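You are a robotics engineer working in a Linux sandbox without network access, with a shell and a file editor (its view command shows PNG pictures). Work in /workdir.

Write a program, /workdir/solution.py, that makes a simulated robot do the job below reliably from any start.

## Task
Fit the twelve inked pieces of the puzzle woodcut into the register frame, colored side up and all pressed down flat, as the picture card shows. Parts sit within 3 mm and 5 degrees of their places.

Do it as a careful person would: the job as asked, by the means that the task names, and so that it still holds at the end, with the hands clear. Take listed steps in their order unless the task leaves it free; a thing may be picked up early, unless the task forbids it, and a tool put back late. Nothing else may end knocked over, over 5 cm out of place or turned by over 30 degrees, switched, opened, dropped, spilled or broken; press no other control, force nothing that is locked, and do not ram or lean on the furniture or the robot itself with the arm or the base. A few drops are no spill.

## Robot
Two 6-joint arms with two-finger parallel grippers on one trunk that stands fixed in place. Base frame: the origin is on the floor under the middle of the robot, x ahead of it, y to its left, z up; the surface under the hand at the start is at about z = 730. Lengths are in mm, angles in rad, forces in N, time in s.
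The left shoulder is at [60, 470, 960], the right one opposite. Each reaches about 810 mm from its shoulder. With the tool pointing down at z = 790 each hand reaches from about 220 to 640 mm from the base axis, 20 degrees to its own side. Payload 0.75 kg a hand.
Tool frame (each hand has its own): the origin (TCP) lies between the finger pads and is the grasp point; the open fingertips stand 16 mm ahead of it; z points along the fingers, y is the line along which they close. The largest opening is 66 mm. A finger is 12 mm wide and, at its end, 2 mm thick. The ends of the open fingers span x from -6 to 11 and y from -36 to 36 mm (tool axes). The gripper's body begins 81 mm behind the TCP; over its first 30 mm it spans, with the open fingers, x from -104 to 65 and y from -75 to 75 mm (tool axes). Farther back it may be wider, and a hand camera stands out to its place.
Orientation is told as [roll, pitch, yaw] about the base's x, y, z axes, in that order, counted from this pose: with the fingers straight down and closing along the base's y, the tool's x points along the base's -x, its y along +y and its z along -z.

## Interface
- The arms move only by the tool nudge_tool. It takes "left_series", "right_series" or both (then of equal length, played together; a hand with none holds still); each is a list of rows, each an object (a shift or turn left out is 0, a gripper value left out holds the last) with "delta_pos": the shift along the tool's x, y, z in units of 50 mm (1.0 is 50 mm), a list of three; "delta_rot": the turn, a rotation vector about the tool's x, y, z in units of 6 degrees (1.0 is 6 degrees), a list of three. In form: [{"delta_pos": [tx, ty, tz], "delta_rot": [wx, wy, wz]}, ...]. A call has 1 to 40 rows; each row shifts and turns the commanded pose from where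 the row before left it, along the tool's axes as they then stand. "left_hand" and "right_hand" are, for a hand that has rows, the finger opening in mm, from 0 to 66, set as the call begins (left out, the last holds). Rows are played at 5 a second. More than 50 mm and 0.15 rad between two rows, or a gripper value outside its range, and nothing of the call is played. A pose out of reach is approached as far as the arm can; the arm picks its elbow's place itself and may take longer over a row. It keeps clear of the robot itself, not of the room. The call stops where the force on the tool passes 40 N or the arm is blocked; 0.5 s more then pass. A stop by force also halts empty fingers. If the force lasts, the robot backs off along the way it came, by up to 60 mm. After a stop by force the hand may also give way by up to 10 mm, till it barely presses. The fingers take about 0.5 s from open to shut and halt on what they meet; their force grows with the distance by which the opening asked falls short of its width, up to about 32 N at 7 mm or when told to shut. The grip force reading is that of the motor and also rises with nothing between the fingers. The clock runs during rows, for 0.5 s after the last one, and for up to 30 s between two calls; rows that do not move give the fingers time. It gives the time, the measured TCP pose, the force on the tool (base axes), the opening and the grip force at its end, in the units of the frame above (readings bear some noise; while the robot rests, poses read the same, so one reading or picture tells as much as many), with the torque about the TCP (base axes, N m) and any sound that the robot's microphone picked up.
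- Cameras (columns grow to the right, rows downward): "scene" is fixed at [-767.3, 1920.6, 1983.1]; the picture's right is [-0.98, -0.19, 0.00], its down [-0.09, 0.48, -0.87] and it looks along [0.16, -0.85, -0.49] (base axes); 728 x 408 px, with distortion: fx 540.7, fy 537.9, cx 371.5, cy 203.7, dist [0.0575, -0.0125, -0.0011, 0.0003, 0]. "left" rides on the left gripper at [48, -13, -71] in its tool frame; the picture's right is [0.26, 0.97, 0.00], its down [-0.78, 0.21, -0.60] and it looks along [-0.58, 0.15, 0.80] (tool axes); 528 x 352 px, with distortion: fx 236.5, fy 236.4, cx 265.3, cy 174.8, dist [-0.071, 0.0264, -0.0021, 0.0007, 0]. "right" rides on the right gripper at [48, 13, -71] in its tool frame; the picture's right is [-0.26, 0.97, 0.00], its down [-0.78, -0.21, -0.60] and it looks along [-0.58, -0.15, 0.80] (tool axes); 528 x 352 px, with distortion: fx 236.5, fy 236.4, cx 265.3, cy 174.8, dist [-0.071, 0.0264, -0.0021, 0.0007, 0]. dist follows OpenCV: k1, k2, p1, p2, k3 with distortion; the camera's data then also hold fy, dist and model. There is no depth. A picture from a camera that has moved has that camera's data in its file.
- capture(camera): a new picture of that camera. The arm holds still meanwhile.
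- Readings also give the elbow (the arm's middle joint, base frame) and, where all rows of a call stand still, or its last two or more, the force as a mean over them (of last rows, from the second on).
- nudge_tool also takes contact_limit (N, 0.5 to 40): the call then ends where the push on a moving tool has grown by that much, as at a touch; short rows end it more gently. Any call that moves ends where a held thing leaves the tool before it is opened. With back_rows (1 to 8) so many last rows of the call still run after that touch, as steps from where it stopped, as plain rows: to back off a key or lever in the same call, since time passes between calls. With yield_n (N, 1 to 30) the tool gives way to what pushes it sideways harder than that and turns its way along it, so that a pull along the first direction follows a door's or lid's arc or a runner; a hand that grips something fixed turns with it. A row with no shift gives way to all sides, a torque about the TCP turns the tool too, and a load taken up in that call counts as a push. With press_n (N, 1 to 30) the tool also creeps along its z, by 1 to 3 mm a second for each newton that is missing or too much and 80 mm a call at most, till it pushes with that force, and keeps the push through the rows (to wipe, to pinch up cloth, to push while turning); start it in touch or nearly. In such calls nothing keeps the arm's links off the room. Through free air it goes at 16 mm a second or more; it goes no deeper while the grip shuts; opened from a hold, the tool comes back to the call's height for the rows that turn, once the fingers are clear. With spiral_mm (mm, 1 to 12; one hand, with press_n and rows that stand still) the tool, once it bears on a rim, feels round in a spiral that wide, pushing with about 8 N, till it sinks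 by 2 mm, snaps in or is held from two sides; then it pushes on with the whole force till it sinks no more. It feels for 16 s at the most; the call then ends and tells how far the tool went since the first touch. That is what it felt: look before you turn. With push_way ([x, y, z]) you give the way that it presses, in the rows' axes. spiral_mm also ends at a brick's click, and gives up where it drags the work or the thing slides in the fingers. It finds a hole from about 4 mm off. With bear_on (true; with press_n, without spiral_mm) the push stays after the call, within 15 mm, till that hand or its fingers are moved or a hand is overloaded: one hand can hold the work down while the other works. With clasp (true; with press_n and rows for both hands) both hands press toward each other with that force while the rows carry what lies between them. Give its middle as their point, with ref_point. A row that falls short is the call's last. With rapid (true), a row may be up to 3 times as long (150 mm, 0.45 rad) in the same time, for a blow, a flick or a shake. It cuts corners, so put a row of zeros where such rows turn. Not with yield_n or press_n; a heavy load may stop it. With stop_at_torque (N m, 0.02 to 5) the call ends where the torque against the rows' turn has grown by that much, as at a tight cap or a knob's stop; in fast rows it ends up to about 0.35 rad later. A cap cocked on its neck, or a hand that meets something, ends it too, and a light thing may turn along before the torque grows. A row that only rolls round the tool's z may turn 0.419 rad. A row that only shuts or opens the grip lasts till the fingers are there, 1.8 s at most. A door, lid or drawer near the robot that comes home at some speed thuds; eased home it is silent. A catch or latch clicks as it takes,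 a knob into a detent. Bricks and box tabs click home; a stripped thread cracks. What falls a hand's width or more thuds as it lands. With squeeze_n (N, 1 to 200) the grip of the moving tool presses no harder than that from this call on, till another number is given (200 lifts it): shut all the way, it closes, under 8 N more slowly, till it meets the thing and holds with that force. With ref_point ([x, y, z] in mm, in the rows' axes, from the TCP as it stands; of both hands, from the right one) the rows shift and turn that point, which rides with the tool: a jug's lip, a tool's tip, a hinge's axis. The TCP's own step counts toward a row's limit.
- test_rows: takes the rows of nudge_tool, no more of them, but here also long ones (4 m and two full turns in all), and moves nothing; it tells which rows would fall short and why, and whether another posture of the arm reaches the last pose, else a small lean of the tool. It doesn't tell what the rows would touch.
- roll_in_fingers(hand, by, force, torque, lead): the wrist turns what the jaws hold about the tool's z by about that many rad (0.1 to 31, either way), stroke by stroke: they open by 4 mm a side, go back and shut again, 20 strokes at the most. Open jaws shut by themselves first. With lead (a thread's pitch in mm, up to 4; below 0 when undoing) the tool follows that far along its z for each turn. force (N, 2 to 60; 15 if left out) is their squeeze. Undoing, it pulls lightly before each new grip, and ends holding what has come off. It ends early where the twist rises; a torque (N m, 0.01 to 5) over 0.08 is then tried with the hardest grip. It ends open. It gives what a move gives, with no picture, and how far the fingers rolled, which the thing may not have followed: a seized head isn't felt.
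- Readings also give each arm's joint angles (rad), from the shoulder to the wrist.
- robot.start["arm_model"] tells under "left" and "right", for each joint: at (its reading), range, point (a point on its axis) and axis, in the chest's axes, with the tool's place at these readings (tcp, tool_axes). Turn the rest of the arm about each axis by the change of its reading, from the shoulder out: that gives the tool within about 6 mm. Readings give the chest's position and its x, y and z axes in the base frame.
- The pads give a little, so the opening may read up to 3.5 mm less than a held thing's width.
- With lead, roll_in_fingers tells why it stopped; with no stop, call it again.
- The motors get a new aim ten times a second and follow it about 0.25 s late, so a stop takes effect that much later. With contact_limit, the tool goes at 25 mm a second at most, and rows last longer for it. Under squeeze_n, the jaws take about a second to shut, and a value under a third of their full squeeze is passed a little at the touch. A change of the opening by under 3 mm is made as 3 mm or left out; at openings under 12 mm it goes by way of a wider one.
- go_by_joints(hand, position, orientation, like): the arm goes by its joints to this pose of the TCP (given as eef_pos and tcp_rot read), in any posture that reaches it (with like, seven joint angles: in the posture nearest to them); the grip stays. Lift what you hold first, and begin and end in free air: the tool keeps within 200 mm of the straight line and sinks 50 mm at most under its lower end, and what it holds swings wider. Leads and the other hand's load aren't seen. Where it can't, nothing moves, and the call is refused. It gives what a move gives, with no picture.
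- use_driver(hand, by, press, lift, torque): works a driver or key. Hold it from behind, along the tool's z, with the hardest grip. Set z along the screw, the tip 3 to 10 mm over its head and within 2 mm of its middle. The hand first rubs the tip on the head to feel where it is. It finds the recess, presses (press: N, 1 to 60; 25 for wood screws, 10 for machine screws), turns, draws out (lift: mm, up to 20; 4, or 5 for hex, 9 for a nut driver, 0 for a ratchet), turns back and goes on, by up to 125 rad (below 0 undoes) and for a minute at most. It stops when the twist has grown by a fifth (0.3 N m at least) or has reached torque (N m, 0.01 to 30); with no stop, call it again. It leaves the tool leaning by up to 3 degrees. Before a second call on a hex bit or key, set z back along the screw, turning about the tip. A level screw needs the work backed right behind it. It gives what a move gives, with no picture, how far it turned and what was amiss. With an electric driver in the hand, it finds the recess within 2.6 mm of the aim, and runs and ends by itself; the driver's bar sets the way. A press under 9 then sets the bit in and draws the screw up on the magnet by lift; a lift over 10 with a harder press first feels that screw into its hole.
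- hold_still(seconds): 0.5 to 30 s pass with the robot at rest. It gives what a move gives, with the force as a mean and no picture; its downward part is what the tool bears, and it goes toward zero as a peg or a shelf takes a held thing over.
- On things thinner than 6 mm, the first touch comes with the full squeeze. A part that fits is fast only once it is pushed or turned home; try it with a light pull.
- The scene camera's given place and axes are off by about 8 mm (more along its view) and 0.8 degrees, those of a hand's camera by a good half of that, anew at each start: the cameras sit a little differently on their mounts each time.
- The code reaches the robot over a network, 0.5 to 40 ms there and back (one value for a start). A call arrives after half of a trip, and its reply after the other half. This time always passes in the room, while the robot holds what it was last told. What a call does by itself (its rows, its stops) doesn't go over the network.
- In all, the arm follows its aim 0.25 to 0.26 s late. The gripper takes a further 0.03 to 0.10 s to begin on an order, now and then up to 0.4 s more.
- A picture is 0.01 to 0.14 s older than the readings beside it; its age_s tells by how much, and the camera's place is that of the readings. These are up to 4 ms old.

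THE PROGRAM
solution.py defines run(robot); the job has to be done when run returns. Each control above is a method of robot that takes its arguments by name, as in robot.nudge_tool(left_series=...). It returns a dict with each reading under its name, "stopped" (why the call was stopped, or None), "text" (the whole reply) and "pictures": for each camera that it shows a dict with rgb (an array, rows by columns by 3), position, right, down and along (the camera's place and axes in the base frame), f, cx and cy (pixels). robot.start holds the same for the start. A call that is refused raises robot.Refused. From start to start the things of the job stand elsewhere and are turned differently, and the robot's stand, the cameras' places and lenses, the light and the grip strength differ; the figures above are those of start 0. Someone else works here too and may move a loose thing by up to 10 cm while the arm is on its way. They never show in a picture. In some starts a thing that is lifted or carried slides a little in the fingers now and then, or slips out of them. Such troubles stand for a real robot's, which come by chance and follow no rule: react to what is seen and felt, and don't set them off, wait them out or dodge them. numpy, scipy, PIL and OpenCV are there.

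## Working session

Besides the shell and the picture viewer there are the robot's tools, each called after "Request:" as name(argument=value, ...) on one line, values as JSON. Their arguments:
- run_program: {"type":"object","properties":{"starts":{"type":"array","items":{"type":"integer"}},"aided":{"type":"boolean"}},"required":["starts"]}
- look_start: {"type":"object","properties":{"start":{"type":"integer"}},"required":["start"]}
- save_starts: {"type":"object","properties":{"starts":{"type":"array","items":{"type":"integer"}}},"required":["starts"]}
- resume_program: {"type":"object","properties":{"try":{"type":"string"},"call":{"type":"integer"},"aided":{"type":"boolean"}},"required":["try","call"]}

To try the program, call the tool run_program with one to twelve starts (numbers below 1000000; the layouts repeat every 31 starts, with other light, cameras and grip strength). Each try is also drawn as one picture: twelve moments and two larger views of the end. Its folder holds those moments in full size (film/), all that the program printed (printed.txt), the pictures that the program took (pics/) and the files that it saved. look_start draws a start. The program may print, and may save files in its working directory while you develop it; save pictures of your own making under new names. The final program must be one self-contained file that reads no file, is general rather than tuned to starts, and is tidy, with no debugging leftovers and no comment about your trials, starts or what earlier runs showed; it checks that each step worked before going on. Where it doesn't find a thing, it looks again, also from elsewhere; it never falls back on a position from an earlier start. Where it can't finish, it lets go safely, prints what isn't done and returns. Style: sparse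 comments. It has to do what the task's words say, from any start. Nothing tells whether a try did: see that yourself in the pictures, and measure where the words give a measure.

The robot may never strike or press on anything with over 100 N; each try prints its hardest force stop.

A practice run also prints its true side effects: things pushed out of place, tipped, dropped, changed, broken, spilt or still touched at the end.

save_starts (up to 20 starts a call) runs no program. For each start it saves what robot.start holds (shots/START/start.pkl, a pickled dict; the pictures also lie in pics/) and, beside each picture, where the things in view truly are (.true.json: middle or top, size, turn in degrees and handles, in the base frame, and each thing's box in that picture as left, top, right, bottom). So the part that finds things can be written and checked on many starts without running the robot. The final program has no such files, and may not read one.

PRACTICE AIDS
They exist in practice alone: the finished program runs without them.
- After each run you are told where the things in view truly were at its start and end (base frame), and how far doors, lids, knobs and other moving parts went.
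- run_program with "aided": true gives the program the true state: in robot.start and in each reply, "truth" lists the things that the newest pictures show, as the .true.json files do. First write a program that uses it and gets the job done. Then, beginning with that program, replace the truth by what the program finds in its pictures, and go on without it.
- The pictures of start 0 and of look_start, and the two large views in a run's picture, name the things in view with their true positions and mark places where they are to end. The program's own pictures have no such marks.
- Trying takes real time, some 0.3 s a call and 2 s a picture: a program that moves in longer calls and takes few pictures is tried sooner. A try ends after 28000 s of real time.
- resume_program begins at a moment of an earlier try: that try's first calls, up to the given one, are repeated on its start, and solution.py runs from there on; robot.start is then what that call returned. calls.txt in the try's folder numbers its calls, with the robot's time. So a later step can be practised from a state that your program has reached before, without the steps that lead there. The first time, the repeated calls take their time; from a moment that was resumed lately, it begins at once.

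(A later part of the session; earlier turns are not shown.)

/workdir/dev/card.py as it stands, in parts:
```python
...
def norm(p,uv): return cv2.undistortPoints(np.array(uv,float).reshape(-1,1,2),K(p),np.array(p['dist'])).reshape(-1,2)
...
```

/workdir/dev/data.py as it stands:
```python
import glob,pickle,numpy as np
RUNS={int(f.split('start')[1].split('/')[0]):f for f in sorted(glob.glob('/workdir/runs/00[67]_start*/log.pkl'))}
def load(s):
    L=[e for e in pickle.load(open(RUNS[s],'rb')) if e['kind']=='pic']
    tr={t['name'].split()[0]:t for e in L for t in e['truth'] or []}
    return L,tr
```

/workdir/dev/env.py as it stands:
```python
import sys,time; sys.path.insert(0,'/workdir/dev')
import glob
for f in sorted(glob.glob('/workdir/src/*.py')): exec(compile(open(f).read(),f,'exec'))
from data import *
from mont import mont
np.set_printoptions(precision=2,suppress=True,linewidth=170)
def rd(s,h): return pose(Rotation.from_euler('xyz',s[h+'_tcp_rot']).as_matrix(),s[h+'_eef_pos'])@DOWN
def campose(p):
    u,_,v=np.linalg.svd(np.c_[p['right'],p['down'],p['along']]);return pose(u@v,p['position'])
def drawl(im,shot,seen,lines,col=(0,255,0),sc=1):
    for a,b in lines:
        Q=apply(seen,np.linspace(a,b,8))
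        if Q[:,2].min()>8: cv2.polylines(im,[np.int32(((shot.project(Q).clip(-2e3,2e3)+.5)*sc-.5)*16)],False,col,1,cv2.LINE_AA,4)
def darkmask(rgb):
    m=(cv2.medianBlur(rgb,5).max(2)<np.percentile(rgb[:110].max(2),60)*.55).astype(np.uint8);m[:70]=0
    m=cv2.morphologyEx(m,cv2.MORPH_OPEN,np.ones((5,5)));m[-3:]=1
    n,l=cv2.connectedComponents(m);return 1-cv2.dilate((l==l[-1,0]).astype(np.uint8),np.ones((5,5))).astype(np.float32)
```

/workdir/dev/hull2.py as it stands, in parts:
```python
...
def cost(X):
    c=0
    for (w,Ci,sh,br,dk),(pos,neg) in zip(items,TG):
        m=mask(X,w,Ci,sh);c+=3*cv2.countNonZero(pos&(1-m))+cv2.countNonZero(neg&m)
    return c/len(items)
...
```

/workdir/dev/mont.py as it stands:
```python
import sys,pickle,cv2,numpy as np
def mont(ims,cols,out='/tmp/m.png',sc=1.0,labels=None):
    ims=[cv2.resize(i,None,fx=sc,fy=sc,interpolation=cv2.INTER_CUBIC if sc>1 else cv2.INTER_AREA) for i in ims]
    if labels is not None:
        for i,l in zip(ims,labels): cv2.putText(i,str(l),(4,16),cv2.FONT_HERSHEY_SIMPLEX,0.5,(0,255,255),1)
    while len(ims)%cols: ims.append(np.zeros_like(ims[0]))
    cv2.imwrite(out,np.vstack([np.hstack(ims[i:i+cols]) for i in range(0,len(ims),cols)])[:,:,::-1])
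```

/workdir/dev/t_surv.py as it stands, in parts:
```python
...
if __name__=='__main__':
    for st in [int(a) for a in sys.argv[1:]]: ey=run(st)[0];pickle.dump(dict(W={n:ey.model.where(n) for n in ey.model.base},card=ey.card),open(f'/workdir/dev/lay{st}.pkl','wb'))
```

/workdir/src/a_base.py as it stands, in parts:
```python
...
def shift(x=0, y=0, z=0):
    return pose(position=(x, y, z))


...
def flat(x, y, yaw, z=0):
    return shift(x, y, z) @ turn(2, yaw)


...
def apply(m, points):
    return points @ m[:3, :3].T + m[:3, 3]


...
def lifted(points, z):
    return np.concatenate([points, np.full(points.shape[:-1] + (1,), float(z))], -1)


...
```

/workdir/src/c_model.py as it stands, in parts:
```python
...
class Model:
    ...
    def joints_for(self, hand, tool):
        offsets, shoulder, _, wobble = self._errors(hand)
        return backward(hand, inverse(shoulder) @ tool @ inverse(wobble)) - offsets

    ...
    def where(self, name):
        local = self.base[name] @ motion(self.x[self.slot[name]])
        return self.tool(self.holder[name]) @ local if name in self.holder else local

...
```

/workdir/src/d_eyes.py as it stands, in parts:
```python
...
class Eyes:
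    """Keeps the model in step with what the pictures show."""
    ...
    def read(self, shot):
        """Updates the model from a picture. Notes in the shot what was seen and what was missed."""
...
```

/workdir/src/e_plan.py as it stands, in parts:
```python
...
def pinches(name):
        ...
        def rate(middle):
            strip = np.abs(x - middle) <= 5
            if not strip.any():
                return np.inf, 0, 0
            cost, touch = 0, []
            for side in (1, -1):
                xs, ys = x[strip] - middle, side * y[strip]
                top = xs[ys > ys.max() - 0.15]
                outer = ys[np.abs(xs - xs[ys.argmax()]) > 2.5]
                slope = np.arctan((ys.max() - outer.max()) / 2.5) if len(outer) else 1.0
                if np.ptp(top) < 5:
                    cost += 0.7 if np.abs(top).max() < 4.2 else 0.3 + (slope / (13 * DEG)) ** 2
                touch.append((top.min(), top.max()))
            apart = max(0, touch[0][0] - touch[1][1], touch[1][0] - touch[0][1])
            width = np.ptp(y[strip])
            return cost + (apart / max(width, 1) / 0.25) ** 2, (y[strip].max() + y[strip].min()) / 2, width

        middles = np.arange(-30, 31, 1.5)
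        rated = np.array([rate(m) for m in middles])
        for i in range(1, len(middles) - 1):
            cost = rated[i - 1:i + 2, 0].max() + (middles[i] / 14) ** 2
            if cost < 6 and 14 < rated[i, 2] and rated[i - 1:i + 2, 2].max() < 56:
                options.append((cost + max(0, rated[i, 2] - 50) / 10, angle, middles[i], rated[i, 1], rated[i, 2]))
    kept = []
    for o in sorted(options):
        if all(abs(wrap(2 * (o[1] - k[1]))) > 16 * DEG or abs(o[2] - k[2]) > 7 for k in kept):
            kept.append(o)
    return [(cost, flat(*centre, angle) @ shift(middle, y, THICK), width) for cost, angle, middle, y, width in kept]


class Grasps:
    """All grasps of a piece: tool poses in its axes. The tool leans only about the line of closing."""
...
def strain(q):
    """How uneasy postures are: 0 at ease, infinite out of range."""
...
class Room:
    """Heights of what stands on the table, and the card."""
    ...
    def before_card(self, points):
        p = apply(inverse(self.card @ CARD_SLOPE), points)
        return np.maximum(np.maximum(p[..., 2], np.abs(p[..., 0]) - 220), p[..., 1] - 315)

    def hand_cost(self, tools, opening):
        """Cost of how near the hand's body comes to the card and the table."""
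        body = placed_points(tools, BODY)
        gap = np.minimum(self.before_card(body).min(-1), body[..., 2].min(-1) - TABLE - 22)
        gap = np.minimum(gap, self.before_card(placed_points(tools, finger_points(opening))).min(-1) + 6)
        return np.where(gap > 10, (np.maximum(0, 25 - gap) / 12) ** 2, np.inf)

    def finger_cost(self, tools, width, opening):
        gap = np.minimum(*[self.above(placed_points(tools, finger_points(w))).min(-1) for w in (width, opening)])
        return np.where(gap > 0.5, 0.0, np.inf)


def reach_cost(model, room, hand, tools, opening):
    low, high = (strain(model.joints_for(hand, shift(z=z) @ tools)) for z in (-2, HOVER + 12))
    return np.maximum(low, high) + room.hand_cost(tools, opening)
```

```bash
cd /workdir; ls runs start0 start0/pics; cat runs/007_start1/calls.txt 2>/dev/null | head -5; ls runs/*|head -40; cat start0/pics/000_scene.true.json 2>/dev/null | head -c 2500; cat dev/t_fric.py dev/t_fric3.py dev/t_gr.py
```

```text
runs:
002_start1
003_start0
004_start0
005_start0
006_start1
006_start2
006_start3
006_start4
007_start11
007_start13
007_start15
007_start16
007_start17
007_start18
007_start19
007_start5
007_start6
007_start7
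007_start8
007_start9

start0:
pics

start0/pics:
000_left.json
000_left.png
000_right.json
000_right.png
000_scene.json
000_scene.png
runs/002_start1:
pics

runs/003_start0:
calls.txt
film
film.png
log.pkl
pics
printed.txt
solution.py

runs/004_start0:
calls.txt
film
film.png
log.pkl
pics
printed.txt
solution.py

runs/005_start0:
calls.txt
film
film.png
log.pkl
pics
printed.txt
solution.py

runs/006_start1:
calls.txt
film
film.png
log.pkl
pics
printed.txt
solution.py

runs/006_start2:
from env import *
X=[]
for st in sorted(RUNS):
    L=[e for e in pickle.load(open(RUNS[st],'rb')) if e['kind']=='move2']
    for h in HANDS:
        q=np.array([backward(h,rd(e['s'],h)) for e in L]);c=np.array([backward(h,e['cmd'][h]) for e in L])
        for i in range(1,len(L)): X.append((st,h,q[i],c[i],q[i]-q[i-1]))
def lever(h,q):
    M,S=forward(h,q,True);w=M[:3,3]-199.8*M[:3,2];e=(pose(position=SHOULDER[h])@turn(2,q[0]*SIGNS[h][0])@turn(1,q[1])@shift(60,0,300))[:3,3]
    f=lambda p:(S[:3].T+np.cross(S[3:].T,p))[:,2]/1000
    return np.array([f(e),f(w),f(M[:3,3]-110*M[:3,2])])
for j in range(6):
    Y=[x for x in X if abs(x[4][j])>.02];A=np.array([np.r_[1,np.sign(x[4][j]),lever(x[1],x[2])[:,j]*[j==1,j in(1,2),j in (1,2,3,4)]] for x in Y]);y=np.array([(x[2]-x[3])[j]*1000 for x in Y])
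    p=np.linalg.lstsq(A,y,rcond=None)[0];r=y-A@p;per=[]
    for st in sorted(RUNS):
        for h in HANDS:
            k=np.array([x[0]==st and x[1]==h for x in Y]);B=np.c_[np.ones(k.sum()),A[k,1]];pp=np.linalg.lstsq(B,r[k],rcond=None)[0];per.append(np.r_[pp[0],pp[1]+p[1],(r[k]-B@pp).std()])
    per=np.array(per);print(j+1,p,'rms',r.std().round(2),'per-arm offs sd',per[:,0].std().round(2),'half',np.percentile(per[:,1],[0,50,100]),'res',per[:,2].mean().round(2))
from env import *
np.set_printoptions(precision=1)
B=pickle.load(open('boot.pkl','rb'))
for mode in range(3):
    D={h:[] for h in HANDS}
    for st in sorted(RUNS):
        L=[e for e in pickle.load(open(RUNS[st],'rb')) if e['kind']=='move2'][:9]
        for k,h in enumerate(HANDS):
            dq=B[st]['x'][24*k:24*k+6]*(mode>0)*(1 if mode<2 else -1)
            q=np.array([backward(h,rd(e['s'],h)) for e in L]);T0=forward(h,backward(h,L[0]['cmd'][h])+dq)
            c=np.array([backward(h,T0@inverse(L[0]['cmd'][h])@e['cmd'][h])-dq for e in L]);D[h].append((q-c)*1000)
    print(mode,*[np.array(D[h])[:,1:].std(0).mean(0) for h in HANDS])
    if mode==0:
        for h in HANDS:
            A=np.array(D[h])[:,1:];A=A-A.mean(0);print(np.corrcoef(A.reshape(-1,6).T).round(1));print('lag',[round(float(np.corrcoef(A[:,1:,j].ravel(),A[:,:-1,j].ravel())[0,1]),2) for j in range(6)])
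L=[e for e in pickle.load(open('../runs/005_start0/log.pkl','rb')) if e['kind']=='move' and e['h']=='right']
q=np.array([backward('right',rd(e['s'],'right')) for e in L]);c=np.array([backward('right',e['cmd']) for e in L]);print(len(L))
for i in range(4,40): print(((c[i]-c[4])*1000),((q[i]-c[i])*1000))
from env import *
t=time.time();ims=[]
for n in PIECES:
    P=pinches(n);im=np.zeros((300,330,3),np.uint8);f=lambda p:np.int32((p[:,:2]*[3,-3]+[165,150])*16)
    cv2.polylines(im,[f(OUTLINE[n])],True,(255,255,255),1,cv2.LINE_AA,4)
    for c,M,w in P[::-1]:
        col=(0,255,0) if c<1 else (255,255,0) if c<2.5 else (255,100,0) if c<4 else (120,0,120)
        for s in(1,-1): cv2.polylines(im,[f(apply(M,np.array([[-5,s*w/2,0],[5,s*w/2,0]])))],False,col,2,cv2.LINE_AA,4)
        cv2.polylines(im,[f(apply(M,np.array([[0,-w/2,0],[0,w/2,0]])))],False,col,1,cv2.LINE_AA,4)
    ims.append(im);print(n,len(P),[(round(float(c),1),round(yaw_of(M)/DEG),round(w)) for c,M,w in P[:6]])
print(time.time()-t);mont(ims,4,labels=PIECES)
```

View /workdir/start0/pics/000_scene.png

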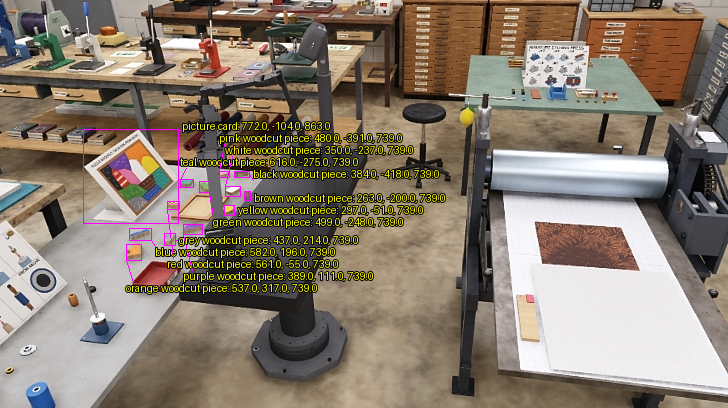

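View /workdir/start0/pics/000_left.png

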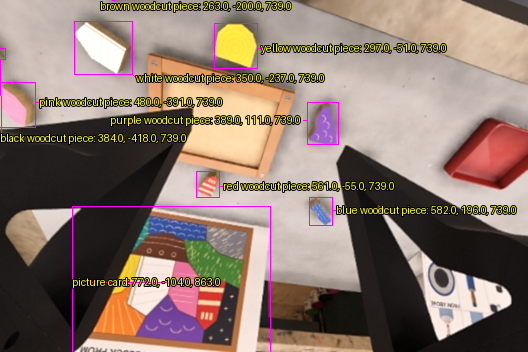

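```bash
cd /workdir; export OMP_NUM_THREADS=1 OPENBLAS_NUM_THREADS=1
python - <<'E'
s=open('src/e_plan.py').read()
s=s.replace("""            cost, touch = 0, []
""","""            cost, touch, flats = 0, [], 0
""")
s=s.replace("""                if np.ptp(top) < 5:
                    cost += 0.7 if np.abs(top).max() < 4.2 else 0.3 + (slope / (13 * DEG)) ** 2
""","""                if np.ptp(top) >= 5:
                    flats += 1
                elif np.abs(top).max() < 4.2:
                    cost += 0.7 + (slope / (35 * DEG)) ** 2
                else:
                    cost += 0.3 + (slope / (11 * DEG)) ** 2
""")
s=s.replace("""            return cost + (apart / max(width, 1) / 0.25) ** 2, (y[strip].max() + y[strip].min()) / 2, width
""","""            cost += (apart / max(width, 1) / 0.25) ** 2 + (flats == 0)
            return cost, (y[strip].max() + y[strip].min()) / 2, width
""")
s=s.replace("if cost < 6 and","if cost < 8 and")
open('src/e_plan.py','w').write(s)
E
cat > dev/t_plan.py <<'E'
from env import *
G={n:Grasps(n) for n in PIECES}
print({n:(len(G[n].cost)//42,round(G[n].cost.min(),1)) for n in PIECES})
for st in sorted(RUNS):
    L=pickle.load(open(f'lay{st}.pkl','rb'));ey=Eyes();m=ey.model;ey.card=L['card']
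    for n,W in L['W'].items(): m.put(n,W,0)
    F=m.where('frame');out=[]
    for n in PIECES:
        if n not in m.base: continue
        g=G[n];room=Room(ey,n);W=m.where(n);H=F@shift(*HOME[n],FLOOR)
        pk=np.array([reach_cost(m,room,h,W@g.tool,g.opening)+room.finger_cost(W@g.tool,g.width,g.opening) for h in HANDS])
        pl=np.array([reach_cost(m,room,h,H@g.tool,g.opening) for h in HANDS])
        f=lambda c:'--' if not np.isfinite(c) else f'{c:.0f}'
        out.append(f"{f((pk+g.cost).min())}/{f((pl+g.cost).min())}/{f((pk+pl+g.cost).min())}")
    print(st,F[:2,3].round(),' '.join(out))
E
cd dev; python t_plan.py; python t_fric.py
```

```text
{'grey': (23, np.float64(0.6)), 'blue': (16, np.float64(1.3)), 'teal': (27, np.float64(0.0)), 'green': (18, np.float64(1.0)), 'brown': (14, np.float64(0.9)), 'yellow': (21, np.float64(0.3)), 'white': (17, np.float64(0.0)), 'pink': (18, np.float64(0.4)), 'red': (16, np.float64(1.4)), 'black': (13, np.float64(0.6)), 'purple': (14, np.float64(2.7)), 'orange': (14, np.float64(2.3))}
1 [430. -59.] 1/1/1 2/1/2 1/0/1 1/1/1 1/1/1 0/0/7 0/0/0 0/0/0 1/2/2 1/1/1 3/3/4 2/2/12
2 [431.  39.] 2/1/2 1/1/1 0/0/0 1/1/1 3/1/3 0/0/1 0/0/1 0/0/2 1/1/1 1/1/-- 3/3/4 2/2/4
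3 [425.  -9.] 1/1/1 1/1/1 2/0/2 1/1/2 1/1/1 0/0/2 0/0/0 0/1/1 2/1/2 1/1/1 3/3/3 2/2/5
4 [472. -15.] 1/1/1 --/1/-- 0/0/0 1/1/2 1/1/1 0/0/5 0/0/0 0/1/1 4/2/-- 1/1/-- 3/4/5 2/2/--
5 [478.  91.] 1/1/1 1/1/1 0/0/0 1/1/10 1/1/2 1/1/1 0/0/-- 0/0/9 1/1/1 1/1/1 3/3/3 4/3/4
6 [472.  -7.] 1/1/1 0/0/0 1/1/2 1/1/1 0/0/1 0/0/0 0/1/1 --/2/-- 8/1/-- 3/4/4 2/2/11
7 [429.  41.] 1/1/1 1/1/1 0/0/0 3/1/-- 1/1/1 0/0/1 0/0/4 3/0/4 1/1/1 1/1/-- 3/3/3 2/2/3
8 [480. -15.] 1/1/1 1/1/1 0/0/0 1/1/2 5/1/5 0/0/1 0/0/0 1/1/13 1/2/9 1/1/-- 3/4/5 3/2/--
9 [424. -62.] 1/1/1 1/1/1 0/0/0 1/1/2 1/1/1 0/0/6 0/0/0 0/0/0 3/2/8 1/1/1 --/3/-- 2/2/11
11 [426.  87.] 1/1/1 1/1/1 0/0/0 3/1/5 1/1/2 0/0/0 0/0/7 0/0/2 1/1/1 1/1/2 3/3/3 2/2/3
13 [481. -15.] 1/1/1 --/1/-- 2/0/9 1/1/2 1/1/1 0/0/6 0/0/1 0/1/2 7/2/9 1/1/-- 3/4/5 2/2/--
15 [431.  89.] 1/1/1 1/1/1 0/0/0 1/1/1 3/1/3 0/0/0 0/0/7 0/0/3 1/1/1 3/3/3 2/2/2
16 [430. -62.] 1/1/1 1/1/2 0/0/0 1/1/1 1/1/1 5/0/-- 0/0/0 0/0/0 6/2/-- 1/1/1 3/3/3 2/2/14
17 [477. 187.] 1/1/1 1/1/1 2/0/2 1/1/1 1/1/1 0/0/0 0/0/7 0/0/-- 1/1/1 1/1/1 3/3/3 2/2/2
18 [533.  36.] 1/1/1 1/1/2 0/0/0 1/1/2 1/1/2 0/1/7 0/1/8 6/1/-- 1/2/2 1/1/1 6/7/-- 3/5/--
19 [425. -64.] 1/1/1 5/1/5 3/0/3 1/1/1 1/1/1 0/0/-- 3/0/3 0/0/0 1/2/2 1/1/3 4/3/-- 4/2/12
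1 [-0.16 -1.19  0.    0.    0.  ] rms 3.33 per-arm offs sd 1.22 half [-3.54 -1.23  1.29] res 2.8
2 [  3.98 -11.36 -24.62   6.17 -22.94] rms 4.32 per-arm offs sd 1.12 half [-13.87 -11.5   -8.18] res 3.85
3 [  1.98  -6.88   0.   -11.91 -12.03] rms 5.51 per-arm offs sd 1.59 half [-9.97 -7.12 -3.7 ] res 4.85
4 [   0.17   -2.23    0.      0.   -106.52] rms 3.99 per-arm offs sd 1.1 half [-3.83 -2.29  0.17] res 3.43
5 [ -0.12  -3.86   0.     0.   -45.78] rms 4.79 per-arm offs sd 1.6 half [-6.23 -3.64 -0.26] res 4.27
6 [-0.33 -2.54  0.    0.    0.  ] rms 5.67 per-arm offs sd 1.92 half [-5.98 -2.75  0.6 ] res 4.82
```

```bash
cd /workdir/dev; export OMP_NUM_THREADS=1 OPENBLAS_NUM_THREADS=1
cat > t_plan2.py <<'E'
from env import *
ims=[]
for st,n in ((4,'blue'),(6,'red'),(9,'purple'),(13,'blue'),(6,'grey'),(18,'pink')):
    L=pickle.load(open(f'lay{st}.pkl','rb'));ey=Eyes();m=ey.model;ey.card=L['card']
    if n not in L['W']: t=load(st)[1][n];L['W'][n]=flat(*t['centre'][:2],t['yaw']*DEG,730)
    for k,W in L['W'].items(): m.put(k,W,0)
    g=Grasps(n);room=Room(ey,n);W=m.where(n);T=W@g.tool
    h=min(HANDS,key=lambda h:np.linalg.norm(W[:2,3]-SHOULDER[h][:2]))
    a=np.isfinite(np.maximum(*[strain(m.joints_for(h,shift(z=z)@T)) for z in(-2,44)]));b=np.isfinite(room.hand_cost(T,g.opening));c=np.isfinite(room.finger_cost(T,g.width,g.opening))
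    print(st,n,W[:2,3].round(),h,np.linalg.norm(W[:2,3]-SHOULDER[h][:2]).round(),'reach',a.sum(),'+hand',(a&b).sum(),'+fing',(a&b&c).sum(),'card dist',room.before_card(W[None,:3,3]).round())
    im=np.full((520,700,3),40,np.uint8);f=lambda p:np.int32(np.c_[350-p[:,1]*.6,520-(p[:,0]-50)*.6]*16)
    for k in L['W']: cv2.polylines(im,[f(apply(m.where(k),lifted(OUTER if k=='frame' else OUTLINE[k],0)))],True,(255,80,80) if k==n else (255,255,255),1,cv2.LINE_AA,4)
    cv2.polylines(im,[f(apply(ey.card@CARD_SLOPE,lifted(CARD_FACE,0)))],True,(0,255,255),1,cv2.LINE_AA,4)
    for hh in HANDS:
        for r in(598,700): cv2.circle(im,tuple(f(SHOULDER[hh][None])[0]),int(r*.6*16),(0,160,0),1,cv2.LINE_AA,4)
    ims.append(im)
mont(ims,3)
E
python t_plan2.py; cat mont.py
```

```text
4 blue [601. -57.] right 680.0 reach 0 +hand 0 +fing 0 card dist [74.]
6 red [585. -29.] right 686.0 reach 15 +hand 12 +fing 0 card dist [41.]
9 purple [ 318. -100.] right 451.0 reach 577 +hand 553 +fing 0 card dist [285.]
13 blue [614. -39.] right 702.0 reach 0 +hand 0 +fing 0 card dist [94.]
6 grey [707. 301.] left 669.0 reach 35 +hand 0 +fing 0 card dist [54.]
18 pink [ 686. -214.] right 677.0 reach 10 +hand 8 +fing 8 card dist [56.]
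import sys,pickle,cv2,numpy as np
def mont(ims,cols,out='/tmp/m.png',sc=1.0,labels=None):
    ims=[cv2.resize(i,None,fx=sc,fy=sc,interpolation=cv2.INTER_CUBIC if sc>1 else cv2.INTER_AREA) for i in ims]
    if labels is not None:
        for i,l in zip(ims,labels): cv2.putText(i,str(l),(4,16),cv2.FONT_HERSHEY_SIMPLEX,0.5,(0,255,255),1)
    while len(ims)%cols: ims.append(np.zeros_like(ims[0]))
    cv2.imwrite(out,np.vstack([np.hstack(ims[i:i+cols]) for i in range(0,len(ims),cols)])[:,:,::-1])
```

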